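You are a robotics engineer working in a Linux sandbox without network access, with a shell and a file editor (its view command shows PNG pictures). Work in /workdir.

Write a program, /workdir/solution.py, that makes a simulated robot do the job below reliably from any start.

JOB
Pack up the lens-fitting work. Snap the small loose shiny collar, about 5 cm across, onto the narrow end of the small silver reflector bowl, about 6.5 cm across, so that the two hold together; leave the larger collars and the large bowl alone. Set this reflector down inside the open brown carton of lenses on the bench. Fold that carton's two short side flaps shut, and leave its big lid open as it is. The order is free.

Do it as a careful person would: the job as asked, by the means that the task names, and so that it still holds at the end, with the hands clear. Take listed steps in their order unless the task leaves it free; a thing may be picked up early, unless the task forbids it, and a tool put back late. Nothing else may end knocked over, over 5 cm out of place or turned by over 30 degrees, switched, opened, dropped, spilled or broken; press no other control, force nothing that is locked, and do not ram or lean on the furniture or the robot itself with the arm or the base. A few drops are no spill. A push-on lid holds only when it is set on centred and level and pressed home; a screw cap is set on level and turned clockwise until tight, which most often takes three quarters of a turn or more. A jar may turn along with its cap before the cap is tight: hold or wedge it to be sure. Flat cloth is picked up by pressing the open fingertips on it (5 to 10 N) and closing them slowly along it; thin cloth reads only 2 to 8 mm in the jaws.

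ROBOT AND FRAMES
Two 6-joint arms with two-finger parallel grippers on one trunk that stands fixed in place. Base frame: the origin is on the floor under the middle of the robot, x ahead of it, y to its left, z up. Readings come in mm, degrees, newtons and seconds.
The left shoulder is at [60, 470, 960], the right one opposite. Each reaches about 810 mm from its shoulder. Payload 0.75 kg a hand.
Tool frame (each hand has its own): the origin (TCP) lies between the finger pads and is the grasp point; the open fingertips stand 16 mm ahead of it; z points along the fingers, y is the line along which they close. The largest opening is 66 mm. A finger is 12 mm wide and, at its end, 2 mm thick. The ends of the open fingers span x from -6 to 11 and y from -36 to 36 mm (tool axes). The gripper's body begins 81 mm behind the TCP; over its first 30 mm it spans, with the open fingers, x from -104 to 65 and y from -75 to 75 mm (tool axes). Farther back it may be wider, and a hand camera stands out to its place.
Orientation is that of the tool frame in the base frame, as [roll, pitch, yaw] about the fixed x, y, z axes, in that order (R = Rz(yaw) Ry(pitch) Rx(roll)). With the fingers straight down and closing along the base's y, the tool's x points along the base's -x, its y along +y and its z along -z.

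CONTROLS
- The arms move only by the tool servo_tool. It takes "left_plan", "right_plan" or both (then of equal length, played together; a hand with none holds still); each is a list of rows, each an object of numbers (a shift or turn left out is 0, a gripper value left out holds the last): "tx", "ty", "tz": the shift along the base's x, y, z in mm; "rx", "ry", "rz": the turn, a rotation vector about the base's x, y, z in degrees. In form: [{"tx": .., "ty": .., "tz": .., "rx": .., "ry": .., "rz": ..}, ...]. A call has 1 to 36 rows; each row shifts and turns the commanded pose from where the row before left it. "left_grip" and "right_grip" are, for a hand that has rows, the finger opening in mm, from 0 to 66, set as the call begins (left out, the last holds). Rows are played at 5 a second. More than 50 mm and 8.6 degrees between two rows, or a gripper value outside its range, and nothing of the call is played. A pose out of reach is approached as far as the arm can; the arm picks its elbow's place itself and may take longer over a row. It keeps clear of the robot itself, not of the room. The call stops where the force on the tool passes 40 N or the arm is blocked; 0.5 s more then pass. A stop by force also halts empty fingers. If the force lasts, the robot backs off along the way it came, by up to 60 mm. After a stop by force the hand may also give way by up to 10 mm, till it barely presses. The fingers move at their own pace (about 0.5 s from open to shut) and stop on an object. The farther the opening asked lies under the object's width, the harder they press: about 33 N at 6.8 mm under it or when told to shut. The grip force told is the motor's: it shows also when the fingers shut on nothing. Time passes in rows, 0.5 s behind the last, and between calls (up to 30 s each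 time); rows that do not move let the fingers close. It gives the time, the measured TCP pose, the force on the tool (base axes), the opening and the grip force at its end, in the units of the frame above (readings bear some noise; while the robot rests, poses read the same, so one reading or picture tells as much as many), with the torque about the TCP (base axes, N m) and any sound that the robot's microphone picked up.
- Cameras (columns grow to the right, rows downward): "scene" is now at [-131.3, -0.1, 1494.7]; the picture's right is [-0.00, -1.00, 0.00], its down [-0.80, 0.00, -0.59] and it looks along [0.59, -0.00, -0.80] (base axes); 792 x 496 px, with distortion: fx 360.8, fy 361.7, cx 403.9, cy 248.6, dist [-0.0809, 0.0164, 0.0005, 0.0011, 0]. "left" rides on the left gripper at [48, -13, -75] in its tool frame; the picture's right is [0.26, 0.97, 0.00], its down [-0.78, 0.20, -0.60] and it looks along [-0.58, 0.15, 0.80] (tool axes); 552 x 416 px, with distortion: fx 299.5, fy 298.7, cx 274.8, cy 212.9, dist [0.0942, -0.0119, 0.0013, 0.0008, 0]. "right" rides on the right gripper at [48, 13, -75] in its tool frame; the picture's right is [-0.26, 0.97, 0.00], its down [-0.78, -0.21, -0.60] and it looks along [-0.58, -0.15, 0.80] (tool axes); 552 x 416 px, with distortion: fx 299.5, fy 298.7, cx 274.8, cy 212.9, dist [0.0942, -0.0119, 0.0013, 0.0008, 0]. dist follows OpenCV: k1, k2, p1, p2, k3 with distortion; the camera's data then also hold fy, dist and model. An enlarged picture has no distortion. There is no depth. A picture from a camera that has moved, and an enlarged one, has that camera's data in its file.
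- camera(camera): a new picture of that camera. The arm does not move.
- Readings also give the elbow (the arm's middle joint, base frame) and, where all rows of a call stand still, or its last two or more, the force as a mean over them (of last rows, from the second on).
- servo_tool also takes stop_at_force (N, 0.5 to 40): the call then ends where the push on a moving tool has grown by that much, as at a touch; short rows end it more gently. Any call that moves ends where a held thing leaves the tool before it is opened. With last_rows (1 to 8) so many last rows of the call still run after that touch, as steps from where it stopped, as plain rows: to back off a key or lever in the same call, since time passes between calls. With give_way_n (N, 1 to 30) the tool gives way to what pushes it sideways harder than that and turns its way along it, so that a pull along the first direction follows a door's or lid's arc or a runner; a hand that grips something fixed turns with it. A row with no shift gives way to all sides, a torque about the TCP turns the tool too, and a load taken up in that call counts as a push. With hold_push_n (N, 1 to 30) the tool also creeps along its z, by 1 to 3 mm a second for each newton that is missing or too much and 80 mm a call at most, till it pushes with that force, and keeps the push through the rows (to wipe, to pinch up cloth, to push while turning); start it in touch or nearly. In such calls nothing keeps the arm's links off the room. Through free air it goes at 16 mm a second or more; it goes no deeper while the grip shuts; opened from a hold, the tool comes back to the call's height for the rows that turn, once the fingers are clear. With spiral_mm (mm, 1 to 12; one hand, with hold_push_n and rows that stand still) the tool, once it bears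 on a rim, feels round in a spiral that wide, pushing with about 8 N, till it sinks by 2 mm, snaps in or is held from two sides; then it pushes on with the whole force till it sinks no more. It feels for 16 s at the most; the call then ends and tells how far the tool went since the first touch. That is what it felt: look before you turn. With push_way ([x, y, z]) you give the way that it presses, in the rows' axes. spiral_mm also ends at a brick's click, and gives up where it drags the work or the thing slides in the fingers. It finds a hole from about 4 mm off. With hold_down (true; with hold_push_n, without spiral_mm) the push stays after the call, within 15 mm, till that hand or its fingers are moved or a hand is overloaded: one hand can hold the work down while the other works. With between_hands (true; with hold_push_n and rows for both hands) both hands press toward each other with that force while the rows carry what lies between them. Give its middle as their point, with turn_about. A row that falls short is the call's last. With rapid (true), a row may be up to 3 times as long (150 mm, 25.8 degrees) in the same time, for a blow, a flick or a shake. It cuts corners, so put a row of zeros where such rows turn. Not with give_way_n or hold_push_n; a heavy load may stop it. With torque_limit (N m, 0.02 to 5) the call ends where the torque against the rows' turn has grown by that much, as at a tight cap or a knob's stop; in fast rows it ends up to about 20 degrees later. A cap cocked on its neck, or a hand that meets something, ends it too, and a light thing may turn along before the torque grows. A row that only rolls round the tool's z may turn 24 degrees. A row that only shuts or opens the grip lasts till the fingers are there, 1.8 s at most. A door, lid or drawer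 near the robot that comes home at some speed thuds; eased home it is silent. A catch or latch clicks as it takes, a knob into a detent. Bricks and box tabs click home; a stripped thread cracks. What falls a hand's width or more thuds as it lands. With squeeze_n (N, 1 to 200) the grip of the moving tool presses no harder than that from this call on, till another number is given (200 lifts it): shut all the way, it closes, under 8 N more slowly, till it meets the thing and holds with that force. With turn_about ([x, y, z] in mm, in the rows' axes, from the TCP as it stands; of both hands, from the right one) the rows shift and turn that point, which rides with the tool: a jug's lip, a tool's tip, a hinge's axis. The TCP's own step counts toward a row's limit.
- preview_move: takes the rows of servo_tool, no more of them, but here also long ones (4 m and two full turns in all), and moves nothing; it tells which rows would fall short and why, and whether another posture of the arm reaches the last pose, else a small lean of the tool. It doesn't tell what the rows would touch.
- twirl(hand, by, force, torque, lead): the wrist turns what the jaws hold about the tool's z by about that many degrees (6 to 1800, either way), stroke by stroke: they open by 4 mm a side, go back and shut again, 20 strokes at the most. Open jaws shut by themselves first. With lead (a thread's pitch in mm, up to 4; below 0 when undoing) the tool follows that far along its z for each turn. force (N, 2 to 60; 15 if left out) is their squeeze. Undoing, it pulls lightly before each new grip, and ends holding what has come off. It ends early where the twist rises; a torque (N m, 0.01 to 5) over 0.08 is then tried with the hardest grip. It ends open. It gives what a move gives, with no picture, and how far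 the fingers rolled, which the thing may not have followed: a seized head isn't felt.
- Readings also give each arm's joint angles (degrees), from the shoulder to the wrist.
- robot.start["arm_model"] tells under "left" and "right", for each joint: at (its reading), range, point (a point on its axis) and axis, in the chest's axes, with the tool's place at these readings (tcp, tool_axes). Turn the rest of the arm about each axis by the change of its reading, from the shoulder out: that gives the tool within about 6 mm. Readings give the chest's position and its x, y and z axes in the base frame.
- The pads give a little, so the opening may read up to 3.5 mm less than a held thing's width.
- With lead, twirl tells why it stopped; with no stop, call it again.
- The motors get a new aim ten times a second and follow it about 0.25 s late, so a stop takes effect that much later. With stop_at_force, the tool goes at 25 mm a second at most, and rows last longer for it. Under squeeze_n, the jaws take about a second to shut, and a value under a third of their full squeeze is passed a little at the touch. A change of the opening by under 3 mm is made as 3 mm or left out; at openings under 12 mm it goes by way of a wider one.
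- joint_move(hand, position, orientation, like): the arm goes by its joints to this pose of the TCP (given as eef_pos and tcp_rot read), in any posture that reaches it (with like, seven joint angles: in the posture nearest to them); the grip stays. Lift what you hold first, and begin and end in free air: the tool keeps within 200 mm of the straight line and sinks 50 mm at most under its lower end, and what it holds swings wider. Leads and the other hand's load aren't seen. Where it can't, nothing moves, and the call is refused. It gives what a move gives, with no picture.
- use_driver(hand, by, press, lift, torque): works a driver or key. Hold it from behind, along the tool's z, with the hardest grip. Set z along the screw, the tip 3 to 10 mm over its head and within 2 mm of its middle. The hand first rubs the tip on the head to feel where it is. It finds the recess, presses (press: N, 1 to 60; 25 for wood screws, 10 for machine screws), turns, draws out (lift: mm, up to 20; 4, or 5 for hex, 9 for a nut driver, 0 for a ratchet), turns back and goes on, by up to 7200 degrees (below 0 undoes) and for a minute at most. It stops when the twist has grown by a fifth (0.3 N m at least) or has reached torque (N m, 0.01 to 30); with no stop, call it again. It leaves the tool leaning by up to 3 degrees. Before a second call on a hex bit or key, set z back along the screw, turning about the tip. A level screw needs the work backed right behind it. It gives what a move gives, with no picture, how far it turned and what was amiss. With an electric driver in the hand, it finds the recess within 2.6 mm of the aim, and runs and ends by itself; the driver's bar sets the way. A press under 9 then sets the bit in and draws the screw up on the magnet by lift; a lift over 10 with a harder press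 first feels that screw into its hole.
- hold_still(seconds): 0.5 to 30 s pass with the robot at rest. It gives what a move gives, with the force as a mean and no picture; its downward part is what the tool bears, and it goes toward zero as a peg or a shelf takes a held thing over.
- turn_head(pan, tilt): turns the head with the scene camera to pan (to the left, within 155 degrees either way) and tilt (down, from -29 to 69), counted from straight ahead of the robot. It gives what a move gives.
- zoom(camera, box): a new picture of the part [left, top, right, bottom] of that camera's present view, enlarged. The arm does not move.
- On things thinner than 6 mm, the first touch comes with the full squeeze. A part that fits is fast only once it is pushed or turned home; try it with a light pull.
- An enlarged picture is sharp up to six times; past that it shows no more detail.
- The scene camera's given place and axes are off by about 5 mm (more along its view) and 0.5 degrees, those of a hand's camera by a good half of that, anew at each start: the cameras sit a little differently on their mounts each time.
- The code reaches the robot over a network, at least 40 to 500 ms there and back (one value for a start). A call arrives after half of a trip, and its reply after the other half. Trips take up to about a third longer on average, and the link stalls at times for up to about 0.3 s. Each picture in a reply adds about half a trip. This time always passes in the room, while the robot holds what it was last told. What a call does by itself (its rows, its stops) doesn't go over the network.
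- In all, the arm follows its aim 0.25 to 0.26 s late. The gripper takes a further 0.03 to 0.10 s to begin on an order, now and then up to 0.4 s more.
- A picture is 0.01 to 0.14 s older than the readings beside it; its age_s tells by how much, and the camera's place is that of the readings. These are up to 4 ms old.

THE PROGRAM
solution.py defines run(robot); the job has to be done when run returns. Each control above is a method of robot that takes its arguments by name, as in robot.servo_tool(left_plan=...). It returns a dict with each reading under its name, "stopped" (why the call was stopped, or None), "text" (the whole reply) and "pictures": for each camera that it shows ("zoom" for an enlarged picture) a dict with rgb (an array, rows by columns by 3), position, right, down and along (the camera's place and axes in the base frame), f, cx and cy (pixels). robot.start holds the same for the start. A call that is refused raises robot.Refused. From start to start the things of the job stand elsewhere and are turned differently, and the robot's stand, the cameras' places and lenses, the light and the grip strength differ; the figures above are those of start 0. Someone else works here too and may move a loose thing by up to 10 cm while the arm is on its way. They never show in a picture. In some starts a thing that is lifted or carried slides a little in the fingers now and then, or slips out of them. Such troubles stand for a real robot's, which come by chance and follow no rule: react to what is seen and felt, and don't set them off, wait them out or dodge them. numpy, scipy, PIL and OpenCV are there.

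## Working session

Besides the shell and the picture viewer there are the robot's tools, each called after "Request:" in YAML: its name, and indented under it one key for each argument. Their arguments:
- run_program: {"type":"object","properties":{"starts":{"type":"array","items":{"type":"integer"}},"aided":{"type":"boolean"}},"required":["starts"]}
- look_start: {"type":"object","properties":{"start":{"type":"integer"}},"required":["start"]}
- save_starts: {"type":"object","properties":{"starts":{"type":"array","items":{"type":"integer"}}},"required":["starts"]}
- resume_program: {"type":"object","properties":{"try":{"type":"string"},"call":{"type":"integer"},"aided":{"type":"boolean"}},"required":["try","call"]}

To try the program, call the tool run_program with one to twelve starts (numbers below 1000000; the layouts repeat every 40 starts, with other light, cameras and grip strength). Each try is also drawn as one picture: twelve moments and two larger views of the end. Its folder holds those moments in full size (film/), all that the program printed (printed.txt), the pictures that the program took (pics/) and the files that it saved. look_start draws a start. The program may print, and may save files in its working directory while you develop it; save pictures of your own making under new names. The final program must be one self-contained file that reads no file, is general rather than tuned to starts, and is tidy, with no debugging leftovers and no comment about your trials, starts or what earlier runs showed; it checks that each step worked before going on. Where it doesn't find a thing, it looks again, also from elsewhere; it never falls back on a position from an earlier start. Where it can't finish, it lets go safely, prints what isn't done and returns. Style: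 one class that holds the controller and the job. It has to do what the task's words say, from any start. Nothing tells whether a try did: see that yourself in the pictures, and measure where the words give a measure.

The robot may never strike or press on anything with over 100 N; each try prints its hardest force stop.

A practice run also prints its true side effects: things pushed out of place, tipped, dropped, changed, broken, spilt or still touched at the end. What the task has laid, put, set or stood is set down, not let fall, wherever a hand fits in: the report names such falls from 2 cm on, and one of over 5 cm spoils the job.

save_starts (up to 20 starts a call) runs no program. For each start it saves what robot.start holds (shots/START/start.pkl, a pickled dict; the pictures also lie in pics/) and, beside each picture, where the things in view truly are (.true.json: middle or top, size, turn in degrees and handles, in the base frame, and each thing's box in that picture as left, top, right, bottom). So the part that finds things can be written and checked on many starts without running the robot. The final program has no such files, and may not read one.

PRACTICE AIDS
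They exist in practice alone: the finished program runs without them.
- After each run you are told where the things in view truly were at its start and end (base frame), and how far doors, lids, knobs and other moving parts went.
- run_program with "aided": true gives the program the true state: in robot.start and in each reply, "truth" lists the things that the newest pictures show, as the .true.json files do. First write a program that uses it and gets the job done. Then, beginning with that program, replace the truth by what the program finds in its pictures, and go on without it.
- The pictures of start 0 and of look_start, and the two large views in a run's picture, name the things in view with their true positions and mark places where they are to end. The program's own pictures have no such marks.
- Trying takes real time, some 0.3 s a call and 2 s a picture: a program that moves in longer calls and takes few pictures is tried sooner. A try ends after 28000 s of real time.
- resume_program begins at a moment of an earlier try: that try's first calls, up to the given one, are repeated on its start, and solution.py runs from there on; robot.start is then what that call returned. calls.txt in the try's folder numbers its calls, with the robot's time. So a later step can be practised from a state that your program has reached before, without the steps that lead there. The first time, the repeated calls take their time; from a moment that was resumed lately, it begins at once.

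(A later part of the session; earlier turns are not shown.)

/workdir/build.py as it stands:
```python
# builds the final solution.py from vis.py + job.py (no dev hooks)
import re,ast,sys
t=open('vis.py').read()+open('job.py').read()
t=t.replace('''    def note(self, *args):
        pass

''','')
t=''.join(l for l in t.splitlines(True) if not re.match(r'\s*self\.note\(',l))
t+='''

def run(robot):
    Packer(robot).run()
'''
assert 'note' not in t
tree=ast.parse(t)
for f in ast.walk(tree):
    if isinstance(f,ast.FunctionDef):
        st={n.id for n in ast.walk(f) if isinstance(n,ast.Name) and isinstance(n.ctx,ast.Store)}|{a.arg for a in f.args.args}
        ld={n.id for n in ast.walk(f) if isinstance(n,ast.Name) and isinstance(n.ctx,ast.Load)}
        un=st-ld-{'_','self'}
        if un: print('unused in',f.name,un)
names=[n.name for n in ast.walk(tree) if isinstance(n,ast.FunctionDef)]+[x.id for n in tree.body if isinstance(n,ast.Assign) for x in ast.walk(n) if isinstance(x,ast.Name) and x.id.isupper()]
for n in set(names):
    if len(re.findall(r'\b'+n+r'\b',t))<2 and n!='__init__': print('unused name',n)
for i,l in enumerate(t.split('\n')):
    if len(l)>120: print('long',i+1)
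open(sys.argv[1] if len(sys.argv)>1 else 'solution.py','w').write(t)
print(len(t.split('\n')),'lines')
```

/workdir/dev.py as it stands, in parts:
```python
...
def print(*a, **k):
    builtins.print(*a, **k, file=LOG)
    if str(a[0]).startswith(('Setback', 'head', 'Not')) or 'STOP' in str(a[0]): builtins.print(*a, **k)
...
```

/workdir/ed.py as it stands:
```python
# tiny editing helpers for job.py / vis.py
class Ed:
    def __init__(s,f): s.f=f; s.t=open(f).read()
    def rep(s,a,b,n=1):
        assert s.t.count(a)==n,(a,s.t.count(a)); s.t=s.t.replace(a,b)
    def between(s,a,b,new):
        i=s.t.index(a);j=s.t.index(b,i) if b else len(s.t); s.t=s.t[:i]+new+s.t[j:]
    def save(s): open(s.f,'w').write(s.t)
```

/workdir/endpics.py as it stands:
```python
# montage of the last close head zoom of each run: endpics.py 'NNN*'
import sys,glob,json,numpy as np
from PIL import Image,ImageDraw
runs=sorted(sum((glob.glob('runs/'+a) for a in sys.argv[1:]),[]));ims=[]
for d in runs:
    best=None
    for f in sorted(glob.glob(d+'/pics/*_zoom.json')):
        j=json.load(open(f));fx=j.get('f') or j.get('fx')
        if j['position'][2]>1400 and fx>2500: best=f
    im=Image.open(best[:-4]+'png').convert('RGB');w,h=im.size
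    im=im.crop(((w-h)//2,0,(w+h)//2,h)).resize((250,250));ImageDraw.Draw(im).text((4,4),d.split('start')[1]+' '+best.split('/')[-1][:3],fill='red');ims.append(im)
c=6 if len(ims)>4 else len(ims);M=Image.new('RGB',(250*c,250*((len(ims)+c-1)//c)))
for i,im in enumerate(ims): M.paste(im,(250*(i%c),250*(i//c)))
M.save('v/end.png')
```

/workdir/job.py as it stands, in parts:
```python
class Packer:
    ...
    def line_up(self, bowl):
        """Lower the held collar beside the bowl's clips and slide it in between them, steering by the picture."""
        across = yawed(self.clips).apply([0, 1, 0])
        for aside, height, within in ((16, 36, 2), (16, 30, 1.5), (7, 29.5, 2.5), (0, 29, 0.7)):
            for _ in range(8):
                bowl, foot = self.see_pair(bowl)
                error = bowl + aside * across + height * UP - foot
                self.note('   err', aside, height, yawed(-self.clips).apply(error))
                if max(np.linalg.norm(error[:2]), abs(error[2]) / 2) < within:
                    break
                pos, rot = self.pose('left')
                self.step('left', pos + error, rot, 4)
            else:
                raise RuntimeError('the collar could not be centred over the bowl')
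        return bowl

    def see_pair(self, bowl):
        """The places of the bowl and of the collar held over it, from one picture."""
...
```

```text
truly, at the start (base frame, mm): reflector bowl middle [608.0, 243.0, 776.0], turned -124.0 degrees; lens carton top [462.0, -68.0, 764.0], turned -90.0 degrees; right dust flap middle [428.0, -255.0, 870.0], turned to 196.1 degrees (shut 0.0, open 190.0); left dust flap middle [495.0, 121.0, 869.0], turned to 193.4 degrees (shut 0.0, open 190.0); lens carton lid middle [330.0, -44.0, 819.0], turned to 232.2 degrees (shut 0.0, open 190.0); lens middle [415.0, -85.0, 787.0], turned -73.0 degrees; lens middle [415.0, -87.0, 784.0], turned -78.0 degrees; lens middle [416.0, -85.0, 781.0], turned -77.0 degrees; tuck flap middle [263.0, -33.0, 754.0], turned to 38.0 degrees (shut 0.0, open 100.0); lens carton middle [462.0, -68.0, 820.0], turned -100.0 degrees; tissue paper middle [434.0, -50.0, 786.0], its own corners [[410.0, -20.0, 779.0], [407.0, -75.0, 792.0], [457.0, -77.0, 796.0], [460.0, -22.0, 780.0]], 100% lying open; lens middle [465.0, -94.0, 792.0], turned -88.0 degrees; tissue paper middle [470.0, -110.0, 793.0], its own corners [[427.0, -94.0, 793.0], [444.0, -148.0, 792.0], [512.0, -126.0, 791.0], [495.0, -72.0, 793.0]], 100% lying open; lens middle [465.0, -95.0, 789.0], turned -33.0 degrees; lens middle [463.0, -96.0, 787.0], turned -14.0 degrees; lens middle [463.0, -96.0, 784.0], turned -63.0 degrees
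truly, at the end (base frame, mm): reflector bowl middle [487.0, -104.0, 809.0], turned 8.0 degrees; lens carton top [462.0, -68.0, 764.0], turned -90.0 degrees; right dust flap middle [443.0, -172.0, 882.0], turned to -0.0 degrees (shut 0.0, open 190.0); left dust flap middle [480.0, 39.0, 880.0], turned to -0.0 degrees (shut 0.0, open 190.0); right direction switch middle [504.0, -418.0, 1143.0], slid to -0.0 (shut 0.0, open 10.0); electric screwdriver middle [526.0, -405.0, 1085.0], turned -60.0 degrees; right start lever middle [538.0, -426.0, 1057.0], turned to -0.0 degrees (shut 0.0, open 4.0); right torque collar middle [525.0, -405.0, 971.0], turned to 60.0 degrees (shut 0.0, open 200.0); right driver bit middle [524.0, -405.0, 917.0], turned to -0.0 degrees (shut 0.0, open 360.0); tissue paper middle [463.0, -315.0, 762.0], its own corners [[424.0, -296.0, 762.0], [445.0, -355.0, 762.0], [503.0, -333.0, 762.0], [482.0, -275.0, 762.0]], 100% lying open; tissue paper middle [510.0, 256.0, 762.0], its own corners [[501.0, 253.0, 764.0], [506.0, 247.0, 760.0], [519.0, 258.0, 760.0], [513.0, 265.0, 760.0]], 100% lying open
truly, parts that move: right dust flap turns from 0 (shut) to 190 (open) degrees: 196.1 at the start, -0 to 197.3 on the way, -0 at the end; left dust flap turns from 0 (shut) to 190 (open) degrees: 193.4 at the start, -0 to 193.4 on the way, -0 at the end; lens carton lid turns from 0 (shut) to 190 (open) degrees: 232.2 at the start, 232.2 to 233.7 on the way, 233.7 at the end; tuck flap turns from 0 (shut) to 100 (open) degrees: 38 at the start, 38 to 38 on the way, 38 at the end; right direction switch slides from 0 (shut) to 10 (open) mm: -0 at the start, -0 to -0 on the way, -0 at the end; right torque collar turns from 0 (shut) to 200 (open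) degrees: 60 at the start, 60 to 60 on the way, 60 at the end; right driver bit turns from 0 (shut) to 360 (open) degrees: -0 at the start, -0 to -0 on the way, -0 at the end; right start lever turns from 0 (shut) to 4 (open) degrees: -0 at the start, -0 to -0 on the way, -0 at the end
head [-9.5  7.3  5.5] flaps {1: 0.0, -1: 0.0} skew [array([ 1.3,  0.9, -0. ]), array([-2.6, -5. , -0.1])] {'left': array([ 0. ,  0. , -0.2]), 'right': array([-7.9, -1.2, -4.4])}

start 258: the program ran to its end; ended at 430 s after 312 calls; force stops 0; side effects: none; picture: runs/038_start258/film.png
truly, at the start (base frame, mm): reflector bowl middle [565.0, 174.0, 776.0], turned 23.0 degrees; lens carton top [462.0, -68.0, 764.0], turned -90.0 degrees; right dust flap middle [428.0, -255.0, 870.0], turned to 196.1 degrees (shut 0.0, open 190.0); left dust flap middle [495.0, 121.0, 869.0], turned to 193.4 degrees (shut 0.0, open 190.0); lens carton lid middle [330.0, -44.0, 819.0], turned to 232.2 degrees (shut 0.0, open 190.0); lens middle [405.0, -134.0, 790.0], turned -83.0 degrees; lens middle [407.0, -134.0, 787.0], turned -76.0 degrees; lens middle [415.0, -85.0, 787.0], turned -73.0 degrees; lens middle [407.0, -135.0, 784.0], turned -87.0 degrees; tuck flap middle [263.0, -33.0, 754.0], turned to 38.0 degrees (shut 0.0, open 100.0); lens middle [405.0, -134.0, 781.0], turned -23.0 degrees; lens carton middle [462.0, -68.0, 820.0], turned -100.0 degrees; tissue paper middle [434.0, -50.0, 786.0], its own corners [[410.0, -20.0, 779.0], [407.0, -75.0, 792.0], [457.0, -77.0, 796.0], [460.0, -22.0, 780.0]], 100% lying open; tissue paper middle [470.0, -110.0, 793.0], its own corners [[427.0, -94.0, 793.0], [444.0, -148.0, 792.0], [512.0, -126.0, 791.0], [495.0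, -72.0, 793.0]], 100% lying open; lens middle [463.0, -96.0, 784.0], turned -63.0 degrees; lens middle [464.0, -96.0, 781.0], turned -71.0 degrees
truly, at the end (base frame, mm): reflector bowl middle [485.0, -97.0, 809.0], turned 7.0 degrees; lens carton top [464.0, -65.0, 764.0], turned -89.0 degrees; right dust flap middle [446.0, -169.0, 882.0], turned to -0.0 degrees (shut 0.0, open 190.0); left dust flap middle [481.0, 42.0, 880.0], turned to -0.0 degrees (shut 0.0, open 190.0); right direction switch middle [504.0, -418.0, 1143.0], slid to -0.0 (shut 0.0, open 10.0); electric screwdriver middle [526.0, -405.0, 1085.0], turned -60.0 degrees; right start lever middle [538.0, -426.0, 1057.0], turned to -0.0 degrees (shut 0.0, open 4.0); right torque collar middle [525.0, -405.0, 971.0], turned to 60.0 degrees (shut 0.0, open 200.0); right driver bit middle [524.0, -405.0, 917.0], turned to -0.0 degrees (shut 0.0, open 360.0); tissue paper middle [463.0, -315.0, 762.0], its own corners [[424.0, -296.0, 762.0], [445.0, -355.0, 762.0], [503.0, -333.0, 762.0], [482.0, -275.0, 762.0]], 100% lying open; lens middle [408.0, -130.0, 790.0], turned -82.0 degrees; tissue paper middle [510.0, 256.0, 762.0], its own corners [[501.0, 253.0, 764.0], [506.0, 247.0, 760.0], [519.0, 258.0, 760.0], [513.0, 265.0, 760.0]], 100% lying open; lens middle [410.0, -131.0, 787.0], turned -75.0 degrees
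truly, parts that move: right dust flap turns from 0 (shut) to 190 (open) degrees: 196.1 at the start, -0 to 197.4 on the way, -0 at the end; left dust flap turns from 0 (shut) to 190 (open) degrees: 193.4 at the start, -0 to 193.4 on the way, -0 at the end; lens carton lid turns from 0 (shut) to 190 (open) degrees: 232.2 at the start, 232.2 to 233.8 on the way, 233.8 at the end; tuck flap turns from 0 (shut) to 100 (open) degrees: 38 at the start, 38 to 38 on the way, 38 at the end; right direction switch slides from 0 (shut) to 10 (open) mm: -0 at the start, -0 to -0 on the way, -0 at the end; right torque collar turns from 0 (shut) to 200 (open) degrees: 60 at the start, 60 to 60 on the way, 60 at the end; right driver bit turns from 0 (shut) to 360 (open) degrees: -0 at the start, -0 to -0 on the way, -0 at the end; right start lever turns from 0 (shut) to 4 (open) degrees: -0 at the start, -0 to -0 on the way, -0 at the end
head [-3.7  3.5  6. ] flaps {1: 0.0, -1: 0.0} skew [array([ 1.4, -0.7, -0. ]), array([ 4.1, -0.9,  0.1])] {'left': array([0. , 0. , 1.2]), 'right': array([-0.3, -1.3,  9.8])}

start 259: the program ran to its end; ended at 346 s after 252 calls; force stops 0; side effects: none; picture: runs/038_start259/film.png
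truly, at the start (base frame, mm): reflector bowl middle [459.0, 411.0, 776.0], turned 148.0 degrees; lens carton top [412.0, -18.0, 764.0], turned -90.0 degrees; right dust flap middle [378.0, -205.0, 870.0], turned to 196.1 degrees (shut 0.0, open 190.0); left dust flap middle [445.0, 171.0, 869.0], turned to 193.4 degrees (shut 0.0, open 190.0); lens carton lid middle [280.0, 6.0, 819.0], turned to 232.2 degrees (shut 0.0, open 190.0); lens middle [355.0, -84.0, 790.0], turned -83.0 degrees; lens middle [357.0, -84.0, 787.0], turned -76.0 degrees; lens middle [357.0, -85.0, 784.0], turned -87.0 degrees; lens middle [365.0, -35.0, 787.0], turned -73.0 degrees; lens middle [355.0, -84.0, 781.0], turned -23.0 degrees; lens middle [365.0, -37.0, 784.0], turned -78.0 degrees; lens middle [356.0, -85.0, 778.0], turned -66.0 degrees; lens carton middle [412.0, -18.0, 820.0], turned -100.0 degrees; lens middle [339.0, -129.0, 779.0], turned -59.0 degrees; lens middle [366.0, -35.0, 781.0], turned -77.0 degrees; lens middle [356.0, -83.0, 775.0], turned -82.0 degrees
truly, at the end (base frame, mm): reflector bowl middle [434.0, -65.0, 809.0], turned 0.0 degrees; lens carton top [413.0, -18.0, 764.0], turned -90.0 degrees; right dust flap middle [393.0, -122.0, 882.0], turned to -0.0 degrees (shut 0.0, open 190.0); left dust flap middle [431.0, 88.0, 880.0], turned to -0.0 degrees (shut 0.0, open 190.0); right direction switch middle [454.0, -368.0, 1143.0], slid to -0.0 (shut 0.0, open 10.0); electric screwdriver middle [476.0, -355.0, 1085.0], turned -60.0 degrees; right start lever middle [488.0, -376.0, 1057.0], turned to -0.0 degrees (shut 0.0, open 4.0); right torque collar middle [475.0, -355.0, 971.0], turned to 60.0 degrees (shut 0.0, open 200.0); right driver bit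 middle [474.0, -355.0, 917.0], turned to -0.0 degrees (shut 0.0, open 360.0); tissue paper middle [460.0, 306.0, 762.0], its own corners [[451.0, 303.0, 764.0], [456.0, 297.0, 760.0], [469.0, 308.0, 760.0], [463.0, 315.0, 760.0]], 100% lying open; tissue paper middle [414.0, -265.0, 762.0], its own corners [[374.0, -246.0, 762.0], [395.0, -305.0, 762.0], [453.0, -283.0, 762.0], [432.0, -225.0, 762.0]], 100% lying open
truly, parts that move: right dust flap turns from 0 (shut) to 190 (open) degrees: 196.1 at the start, -0 to 197.2 on the way, -0 at the end; left dust flap turns from 0 (shut) to 190 (open) degrees: 193.4 at the start, -0 to 193.4 on the way, -0 at the end; lens carton lid turns from 0 (shut) to 190 (open) degrees: 232.2 at the start, 232.2 to 233.6 on the way, 233.6 at the end; right direction switch slides from 0 (shut) to 10 (open) mm: -0 at the start, -0 to -0 on the way, -0 at the end; right torque collar turns from 0 (shut) to 200 (open) degrees: 60 at the start, 60 to 60 on the way, 60 at the end; right driver bit turns from 0 (shut) to 360 (open) degrees: -0 at the start, -0 to -0 on the way, -0 at the end; right start lever turns from 0 (shut) to 4 (open) degrees: -0 at the start, -0 to -0 on the way, -0 at the end
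head [ 7.2 -6.6 -1. ] flaps {1: 0.0, -1: 0.0} skew [array([-1.1,  1.3,  0.1]), array([2.7, 0.2, 0. ])] {'left': array([ 0. ,  0. , -0.6]), 'right': array([ 5.9, -6.7,  3.2])}
```

```bash
cd /workdir && grep -n "err\|Setback\|assemble" runs/038_start244/log.txt | cut -c1-110 | head -50; echo; grep -n -B12 -A6 STOP runs/038_start247/log.txt | cut -c1-130; echo; grep -n -B8 -A8 STOP runs/038_start253/log.txt | cut -c1-150
```

```text
14:#68 assemble -55.19 [-55.6   0. ]
21:#88    err 16 36 [  2.2   0.9 -13.9]
24:#90    err 16 36 [0.3 0.1 0.3]
27:#91    err 16 30 [ 0.1 -0.2 -5.8]
30:#93    err 16 30 [-2.5 -1.2  2. ]
33:#95    err 16 30 [1.  2.6 1.1]
36:#97    err 16 30 [0.2 1.  3.4]
39:#99    err 16 30 [ 1.   0.9 -0.5]
42:#100    err 7 29.5 [ 0.9 -8.2 -1.1]
45:#102    err 7 29.5 [ 1.3 -0.9 -2.2]
48:#103    err 0 29 [ 1.4 -7.8 -2.9]
51:#105    err 0 29 [-0.6  1.  -0. ]
54:#107    err 0 29 [-0.7  1.3  0.2]
57:#109    err 0 29 [-0.7  1.1 -0. ]
60:#111    err 0 29 [ 0.2 -1.2  0.1]
63:#113    err 0 29 [ 1.4 -0.2 -1.6]
66:#115    err 0 29 [-0.1 -0.2  2.4]
69:#117    err 0 29 [0.5 0.7 0.7]
70:Setback: the collar could not be centred over the bowl
80:#147 assemble -51.29 [-51.6   0. ]
87:#166    err 16 36 [  2.7   0.1 -13.1]
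90:#168    err 16 36 [-0.8 -0.9  0.1]
93:#169    err 16 30 [-0.9 -1.  -5.9]
96:#171    err 16 30 [-0.8  1.   0.6]
99:#172    err 7 29.5 [-0.6 -8.   0. ]
102:#174    err 7 29.5 [ 1.2 -0.2  1.7]
105:#175    err 0 29 [ 1.  -7.2  1. ]
108:#177    err 0 29 [-0.3  0.4  1.6]
111:#179    err 0 29 [ 0.7  1.  -2.6]
114:#181    err 0 29 [ 1.2  1.9 -1.7]
117:#183    err 0 29 [-0.4 -0.2  1.9]
120:#185    err 0 29 [ 1.5  1.8 -2.1]
123:#187    err 0 29 [-0.6 -0.1  0.8]

56-#147    err 0 29 [-1.2 -8.   2.1]
57-#149 24 held collar [507.8 300.4 788.6] [ 0.4 -0.5] 0.75 | collar [[507.0, 301.0, 802.0], -90.0, 1]
58-#149 24 steer bowl [506.8 300.4 760. ] [0. 0.] 1.06 | bowl [[506.0, 301.0, 776.0], -21.0, 0]
59-#149    err 0 29 [0.9 0.3 0.4]
60-#151 25 held collar [507.4 300.7 788.4] [ 0.2 -0.5] 0.76 | collar [[506.0, 302.0, 802.0], -90.0, 1]
61-#151 25 steer bowl [507.1 300.4 760. ] [0. 0.] 0.99 | bowl [[507.0, 301.0, 776.0], -21.0, 0]
62-#151    err 0 29 [0.2 0.3 0.6]
63-#153    press [-1.6  1.1 -1.9] [-7.5, 3.3, 11.2]
64-#154    press [-1.1  1.  -2. ] [-15.7, 5.4, 14.7]
65-#155    press [-0.4  0.8 -2.2] [-22.4, 8.6, 19.0]
66-#156    press [-0.3  0.7 -2.3] [-17.5, 7.3, 23.1]
67-#157    press [ 0.   0.6 -2.4] [-19.7, 8.2, 27.7]
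68:  #158 STOP stopped in row 2 (left hand): the force on the tool passed its limit at 40 N (the readings
69-  #158 heard snap
70-#158    press [-0.4  0.4 -3. ] [-4.8, 0.7, 1.1]
71-#160 26 held collar [509.5 300.2 807. ] [ 0.1 -0.1] 0.70 | collar [[509.0, 301.0, 821.0], -90.0, 1]
72-#160 pull 0.93
73-#163 27 held reflector [506.6 300.5 770.2] [-0.1  0.2] 0.76 | bowl [[506.0, 302.0, 787.0], -22.0, 1]
74-1.8 1.8 3.2 1.4 1.7 #168 stood [509.3 299.4 760.3]

12-#70 5 spot collar [410.4 210.  759.7] [ 0. -0.] 0.67 | collar [[410.0, 210.0, 774.0], -90.0, 0]
13-#75 6 look bowl [626.8 254.9 759.9] [1.9 0.9] 0.84 | bowl [[629.0, 260.0, 776.0], -4.0, 0]
14-#75 clips 174.0
15-#78 7 look bowl [629.3 253.2 761. ] [-0.1 -0.5] 0.76 | bowl [[629.0, 260.0, 776.0], -4.0, 0]
16-#78 clips 172.0
17-#82 width 61.8
18-#84 8 held bowl [631.3 253.4 776.4] [-0.1  0. ] 0.68 | bowl [[631.0, 260.0, 793.0], -4.0, 0]
19-#84 bring 16.0 [-20.2  15. ] -32.73 [508.5 300.3 760. ]
20:  #85 STOP stopped in row 6 (left hand): the held thing left the tool; the commanded pose is now the 
21-Setback: the bowl slipped out of the left hand
22-#92 carton [ 411.  -120.4  878.7] -10.3 {1: 0.0, -1: 195.0} 0.96 | l [-0.0] r [196.9]
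23-#95 9 spot bowl [544.7 291.8 761.6] [ 0. -0.] 0.76 | bowl [[544.0, 293.0, 776.0], -29.0, 0]
24-#95 clips 150.0
25-#98 10 spot collar [411.4 210.3 758.4] [-0. -0.] 0.67 | collar [[410.0, 210.0, 774.0], -90.0, 0]
26-#103 11 look bowl [544.9 290.2 760.2] [-0.7 -0. ] 0.74 | bowl [[544.0, 293.0, 776.0], -29.0, 0]
27-#103 clips 147.0
28-#103 assemble -28.06 [-28.6   0. ]
```

```bash
cd /workdir && python3 endpics.py '038*' && python3 -c "
from PIL import Image; print(Image.open('v/end.png').size)"
```

```text
(1500, 500)
```

View /workdir/v/end.png

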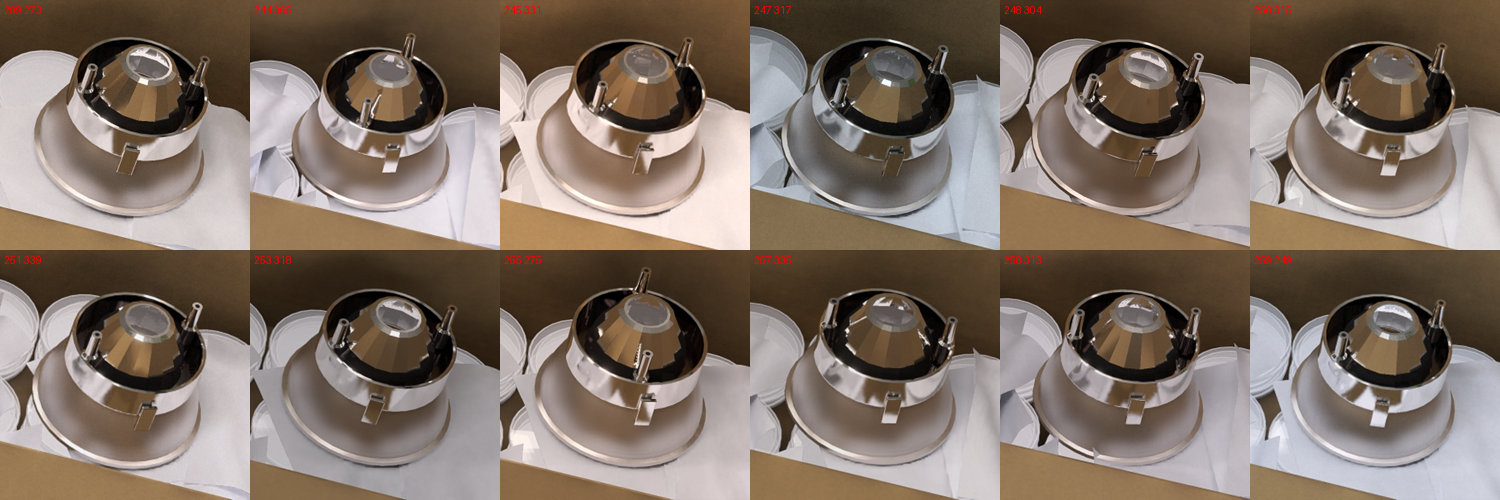

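```bash
cd /workdir && cat > e4.py <<'E'
from ed import Ed
e=Ed('job.py')
e.rep('''            for _ in range(8):
                bowl, foot = self.see_pair(bowl)''','''            for leeway in np.linspace(0, 0.7, 8):
                bowl, foot = self.see_pair(bowl)''')
e.rep("abs(error[2]) / 2) < within:","abs(error[2]) / 2) < within + leeway:")
e.save()
E
python3 e4.py; grep -h Setback runs/0[23]*/printed.txt | sort | uniq -c | sort -rn; grep -l "slipped" runs/0[23]*/printed.txt
```

```text
     16 Setback: the bowl is not where it was seen
     11 Setback: the bowl slipped out of the left hand
      5 Setback: the carton was not found
      5 Setback: the bowl has been moved
      5 Setback the left hand could not get to where it was sent
      2 Setback: the collar could not be centred over the bowl
      2 Setback in prep the fingers missed the bowl
      1 Setback: the bowl was not found
runs/020_start33/printed.txt
runs/021_start2/printed.txt
runs/021_start27/printed.txt
runs/022_start27/printed.txt
runs/023_start27/printed.txt
runs/027_start61/printed.txt
runs/031_start156/printed.txt
runs/036_start146/printed.txt
runs/038_start253/printed.txt
```

```bash
cd /workdir && python3 build.py && python3 build.py final3.py && python3 -c "import solution; print('ok')" && grep -n "start\b\|truth\|open(" solution.py | grep -v "is_open" | head -30
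```

```text
1029 lines
1029 lines
ok
179:    for number, (start, end) in enumerate(lines):
180:        start, end = foot + rot.apply(start), foot + rot.apply(end)
181:        points = np.linspace(start, end, int(np.linalg.norm(end - start) / spacing) + 4)[1:-1]
182:        normals = unit(np.cross(eye - points, end - start))
350:        self.state = robot.start
354:        self.lens = {hand: self.mounted(hand, robot.start['pictures'][hand]) for hand in SIDE}
356:        self.head, self.head_shift = robot.start['pictures']['scene'], np.zeros(3)
438:    def sink(self, hand, start):
439:        """Send the hand 3 mm lower, along the vertical through the start; gives the part that it did not follow."""
441:        shift = np.r_[0.6 * (start - before)[:2], -3]
455:        start, lags = self.pose(hand)[0], []
456:        while (start - self.pose(hand)[0])[2] < depth:
457:            lags.append(self.sink(hand, start))
813:        start = min(self.flaps[side] + 35, 230)
814:        behind, rot = stance(start)
815:        run_up = yawed(heading).apply([65 if start > 150 else 0, 0, 0])
816:        self.travel(hand, behind - run_up, rot, 1000 if start < 170 else 970, 5)
818:        for angle in np.linspace(start, 22, int(start / 20) + 1)[1:]:
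880:        start, rot = self.pose('left')
881:        self.step('left', start - 2 * UP, rot, 2)
884:            lag += self.sink('left', start)
```

Request:
run_program:
  starts: [340,341,343,345,347,360,362,366,371,393,396,399]
  aided: false

```text
start 340: the program ran to its end; ended at 521 s after 315 calls; force stops 0; side effects: none; picture: runs/039_start340/film.png
truly, at the start (base frame, mm): reflector bowl middle [664.0, 315.0, 776.0], turned -29.0 degrees; lens carton top [462.0, -68.0, 764.0], turned -90.0 degrees; right dust flap middle [428.0, -255.0, 870.0], turned to 196.1 degrees (shut 0.0, open 190.0); left dust flap middle [495.0, 121.0, 869.0], turned to 193.4 degrees (shut 0.0, open 190.0); lens carton lid middle [330.0, -44.0, 819.0], turned to 232.2 degrees (shut 0.0, open 190.0); lens middle [405.0, -134.0, 790.0], turned -83.0 degrees; lens middle [407.0, -134.0, 787.0], turned -76.0 degrees; lens middle [415.0, -85.0, 787.0], turned -73.0 degrees; tuck flap middle [263.0, -33.0, 754.0], turned to 38.0 degrees (shut 0.0, open 100.0); lens carton middle [462.0, -68.0, 820.0], turned -100.0 degrees; tissue paper middle [434.0, -50.0, 786.0], its own corners [[410.0, -20.0, 779.0], [407.0, -75.0, 792.0], [457.0, -77.0, 796.0], [460.0, -22.0, 780.0]], 100% lying open; tissue paper middle [470.0, -110.0, 793.0], its own corners [[427.0, -94.0, 793.0], [444.0, -148.0, 792.0], [512.0, -126.0, 791.0], [495.0, -72.0, 793.0]], 100% lying open; tissue paper middle [470.0, -160.0, 790.0], its own corners [[425.0, -136.0, 798.0], [431.0, -182.0, 770.0], [515.0, -185.0, 785.0], [509.0, -129.0, 788.0]], 92% lying open; tissue paper middle [473.0, -166.0, 794.0], its own corners [[437.0, -136.0, 799.0], [430.0, -187.0, 788.0], [509.0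, -192.0, 778.0], [516.0, -146.0, 800.0]], 94% lying open; tissue paper middle [487.0, -25.0, 786.0], its own corners [[444.0, 13.0, 784.0], [438.0, -47.0, 800.0], [531.0, -63.0, 790.0], [538.0, 1.0, 785.0]], 96% lying open; tissue paper middle [494.0, -26.0, 790.0], its own corners [[489.0, 25.0, 788.0], [442.0, -23.0, 790.0], [500.0, -75.0, 793.0], [546.0, -30.0, 785.0]], 99% lying open
truly, at the end (base frame, mm): reflector bowl middle [487.0, -108.0, 809.0], turned 178.0 degrees; right dust flap middle [443.0, -172.0, 882.0], turned to -0.0 degrees (shut 0.0, open 190.0); left dust flap middle [480.0, 38.0, 880.0], turned to -0.0 degrees (shut 0.0, open 190.0); right direction switch middle [504.0, -418.0, 1143.0], slid to -0.0 (shut 0.0, open 10.0); electric screwdriver middle [526.0, -405.0, 1085.0], turned -60.0 degrees; right start lever middle [538.0, -426.0, 1057.0], turned to -0.0 degrees (shut 0.0, open 4.0); right torque collar middle [525.0, -405.0, 971.0], turned to 60.0 degrees (shut 0.0, open 200.0); right driver bit middle [524.0, -405.0, 917.0], turned to -0.0 degrees (shut 0.0, open 360.0); tissue paper middle [463.0, -315.0, 762.0], its own corners [[424.0, -296.0, 762.0], [445.0, -355.0, 762.0], [503.0, -333.0, 762.0], [482.0, -275.0, 762.0]], 100% lying open; tissue paper middle [474.0, -174.0, 789.0], its own corners [[431.0, -155.0, 795.0], [438.0, -204.0, 778.0], [516.0, -191.0, 778.0], [509.0, -144.0, 799.0]], 94% lying open
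truly, parts that move: right dust flap turns from 0 (shut) to 190 (open) degrees: 196.1 at the start, -0 to 197.6 on the way, -0 at the end; left dust flap turns from 0 (shut) to 190 (open) degrees: 193.4 at the start, -0 to 193.4 on the way, -0 at the end; lens carton lid turns from 0 (shut) to 190 (open) degrees: 232.2 at the start, 232.2 to 234.2 on the way, 234.2 at the end; tuck flap turns from 0 (shut) to 100 (open) degrees: 38 at the start, 38 to 38 on the way, 38 at the end; right direction switch slides from 0 (shut) to 10 (open) mm: -0 at the start, -0 to -0 on the way, -0 at the end; right torque collar turns from 0 (shut) to 200 (open) degrees: 60 at the start, 60 to 60 on the way, 60 at the end; right driver bit turns from 0 (shut) to 360 (open) degrees: -0 at the start, -0 to -0 on the way, -0 at the end; right start lever turns from 0 (shut) to 4 (open) degrees: -0 at the start, -0 to -0 on the way, -0 at the end

start 341: the program ran to its end; ended at 553 s after 323 calls; force stops 0; side effects: none; picture: runs/039_start341/film.png
truly, at the start (base frame, mm): reflector bowl middle [575.0, 171.0, 776.0], turned -20.0 degrees; lens carton top [412.0, -68.0, 764.0], turned -90.0 degrees; right dust flap middle [378.0, -255.0, 870.0], turned to 196.1 degrees (shut 0.0, open 190.0); left dust flap middle [445.0, 121.0, 869.0], turned to 193.4 degrees (shut 0.0, open 190.0); lens carton lid middle [280.0, -44.0, 819.0], turned to 232.2 degrees (shut 0.0, open 190.0); lens middle [383.0, 60.0, 777.0], turned -22.0 degrees; lens middle [382.0, 59.0, 774.0], turned -54.0 degrees; lens middle [385.0, 59.0, 771.0], turned -63.0 degrees; lens middle [355.0, -134.0, 790.0], turned -83.0 degrees; reflector collar middle [410.0, 260.0, 774.0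], turned -90.0 degrees; lens middle [357.0, -134.0, 787.0], turned -76.0 degrees; lens middle [357.0, -135.0, 784.0], turned -87.0 degrees; lens middle [365.0, -85.0, 787.0], turned -73.0 degrees; lens middle [355.0, -133.0, 781.0], turned -23.0 degrees; lens middle [365.0, -87.0, 784.0], turned -78.0 degrees; lens middle [356.0, -135.0, 778.0], turned -66.0 degrees
truly, at the end (base frame, mm): reflector bowl middle [433.0, -113.0, 809.0], turned 178.0 degrees; lens carton top [414.0, -64.0, 764.0], turned -90.0 degrees; right dust flap middle [395.0, -168.0, 882.0], turned to -0.0 degrees (shut 0.0, open 190.0); left dust flap middle [431.0, 42.0, 880.0], turned to -0.0 degrees (shut 0.0, open 190.0); right direction switch middle [454.0, -418.0, 1143.0], slid to -0.0 (shut 0.0, open 10.0); electric screwdriver middle [476.0, -405.0, 1085.0], turned -60.0 degrees; right start lever middle [488.0, -426.0, 1057.0], turned to -0.0 degrees (shut 0.0, open 4.0); right torque collar middle [475.0, -405.0, 971.0], turned to 60.0 degrees (shut 0.0, open 200.0); right driver bit middle [475.0, -405.0, 917.0], turned to -0.0 degrees (shut 0.0, open 360.0); tissue paper middle [414.0, -315.0, 762.0], its own corners [[374.0, -296.0, 762.0], [395.0, -355.0, 762.0], [453.0, -333.0, 762.0], [432.0, -275.0, 762.0]], 100% lying open; tissue paper middle [417.0, -160.0, 792.0], its own corners [[382.0, -128.0, 794.0], [373.0, -180.0, 794.0], [451.0, -191.0, 780.0], [461.0, -142.0, 791.0]], 100% lying open; tissue paper middle [414.0, -155.0, 789.0], its own corners [[371.0, -127.0, 793.0], [373.0, -178.0, 775.0], [457.0, -184.0, 786.0], [456.0, -125.0, 789.0]], 100% lying open; tissue paper middle [460.0, 256.0, 762.0], its own corners [[451.0, 253.0, 764.0], [456.0, 247.0, 760.0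], [469.0, 259.0, 760.0], [463.0, 265.0, 760.0]], 100% lying open; reflector collar middle [434.0, -114.0, 832.0], turned 110.0 degrees
truly, parts that move: right dust flap turns from 0 (shut) to 190 (open) degrees: 196.1 at the start, -0 to 197.6 on the way, -0 at the end; left dust flap turns from 0 (shut) to 190 (open) degrees: 193.4 at the start, -0 to 193.4 on the way, -0 at the end; lens carton lid turns from 0 (shut) to 190 (open) degrees: 232.2 at the start, 232.2 to 233.1 on the way, 233.1 at the end; right direction switch slides from 0 (shut) to 10 (open) mm: -0 at the start, -0 to -0 on the way, -0 at the end; right torque collar turns from 0 (shut) to 200 (open) degrees: 60 at the start, 60 to 60 on the way, 60 at the end; right driver bit turns from 0 (shut) to 360 (open) degrees: -0 at the start, -0 to -0 on the way, -0 at the end; right start lever turns from 0 (shut) to 4 (open) degrees: -0 at the start, -0 to -0 on the way, -0 at the end
Setback: the bowl slipped out of the left hand

start 343: the program ran to its end; ended at 458 s after 332 calls; force stops 0; side effects: none; picture: runs/039_start343/film.png
truly, at the start (base frame, mm): reflector bowl middle [566.0, 251.0, 776.0], turned -159.0 degrees; lens carton top [462.0, -68.0, 764.0], turned -90.0 degrees; right dust flap middle [428.0, -255.0, 870.0], turned to 196.1 degrees (shut 0.0, open 190.0); left dust flap middle [495.0, 121.0, 869.0], turned to 193.4 degrees (shut 0.0, open 190.0); lens carton lid middle [330.0, -44.0, 819.0], turned to 232.2 degrees (shut 0.0, open 190.0); lens middle [405.0, -134.0, 790.0], turned -83.0 degrees; lens middle [407.0, -134.0, 787.0], turned -76.0 degrees; lens middle [415.0, -85.0, 787.0], turned -73.0 degrees; tuck flap middle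 [263.0, -33.0, 754.0], turned to 38.0 degrees (shut 0.0, open 100.0); lens carton middle [462.0, -67.0, 820.0], turned -100.0 degrees; tissue paper middle [434.0, -49.0, 786.0], its own corners [[410.0, -20.0, 779.0], [407.0, -75.0, 792.0], [457.0, -77.0, 796.0], [460.0, -22.0, 780.0]], 100% lying open; right direction switch middle [504.0, -418.0, 1143.0], slid to -0.0 (shut 0.0, open 10.0); reflector collar middle [460.0, 260.0, 774.0], turned -90.0 degrees; tissue paper middle [470.0, -110.0, 793.0], its own corners [[427.0, -94.0, 793.0], [444.0, -148.0, 792.0], [512.0, -125.0, 791.0], [495.0, -72.0, 793.0]], 100% lying open; electric screwdriver middle [526.0, -405.0, 1085.0], turned -60.0 degrees; tissue paper middle [473.0, -166.0, 794.0], its own corners [[437.0, -136.0, 799.0], [430.0, -187.0, 788.0], [509.0, -192.0, 778.0], [516.0, -145.0, 800.0]], 94% lying open
truly, at the end (base frame, mm): reflector bowl middle [484.0, -110.0, 809.0], turned 9.0 degrees; right dust flap middle [443.0, -172.0, 882.0], turned to -0.0 degrees (shut 0.0, open 190.0); left dust flap middle [481.0, 38.0, 880.0], turned to -0.0 degrees (shut 0.0, open 190.0); right direction switch middle [504.0, -418.0, 1143.0], slid to -0.0 (shut 0.0, open 10.0); electric screwdriver middle [526.0, -405.0, 1085.0], turned -60.0 degrees; right start lever middle [538.0, -426.0, 1057.0], turned to -0.0 degrees (shut 0.0, open 4.0); right torque collar middle [525.0, -405.0, 971.0], turned to 60.0 degrees (shut 0.0, open 200.0); right driver bit middle [525.0, -405.0, 917.0], turned to -0.0 degrees (shut 0.0, open 360.0); tissue paper middle [464.0, -315.0, 762.0], its own corners [[424.0, -296.0, 762.0], [445.0, -355.0, 762.0], [503.0, -333.0, 762.0], [482.0, -275.0, 762.0]], 100% lying open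; lens middle [406.0, -133.0, 790.0], turned -83.0 degrees; lens middle [408.0, -134.0, 787.0], turned -76.0 degrees; tissue paper middle [510.0, 256.0, 762.0], its own corners [[501.0, 253.0, 764.0], [506.0, 247.0, 760.0], [519.0, 259.0, 760.0], [513.0, 265.0, 760.0]], 100% lying open
truly, parts that move: right dust flap turns from 0 (shut) to 190 (open) degrees: 196.1 at the start, -0 to 197.2 on the way, -0 at the end; left dust flap turns from 0 (shut) to 190 (open) degrees: 193.4 at the start, -0 to 193.4 on the way, -0 at the end; lens carton lid turns from 0 (shut) to 190 (open) degrees: 232.2 at the start, 232.2 to 233.7 on the way, 233.7 at the end; tuck flap turns from 0 (shut) to 100 (open) degrees: 38 at the start, 38 to 38 on the way, 38 at the end; right direction switch slides from 0 (shut) to 10 (open) mm: -0 at the start, -0 to -0 on the way, -0 at the end; right torque collar turns from 0 (shut) to 200 (open) degrees: 60 at the start, 60 to 60 on the way, 60 at the end; right driver bit turns from 0 (shut) to 360 (open) degrees: -0 at the start, -0 to -0 on the way, -0 at the end; right start lever turns from 0 (shut) to 4 (open) degrees: -0 at the start, -0 to -0 on the way, -0 at the end

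start 345: the program ran to its end; ended at 458 s after 320 calls; force stops 0; side effects: none; picture: runs/039_start345/film.png
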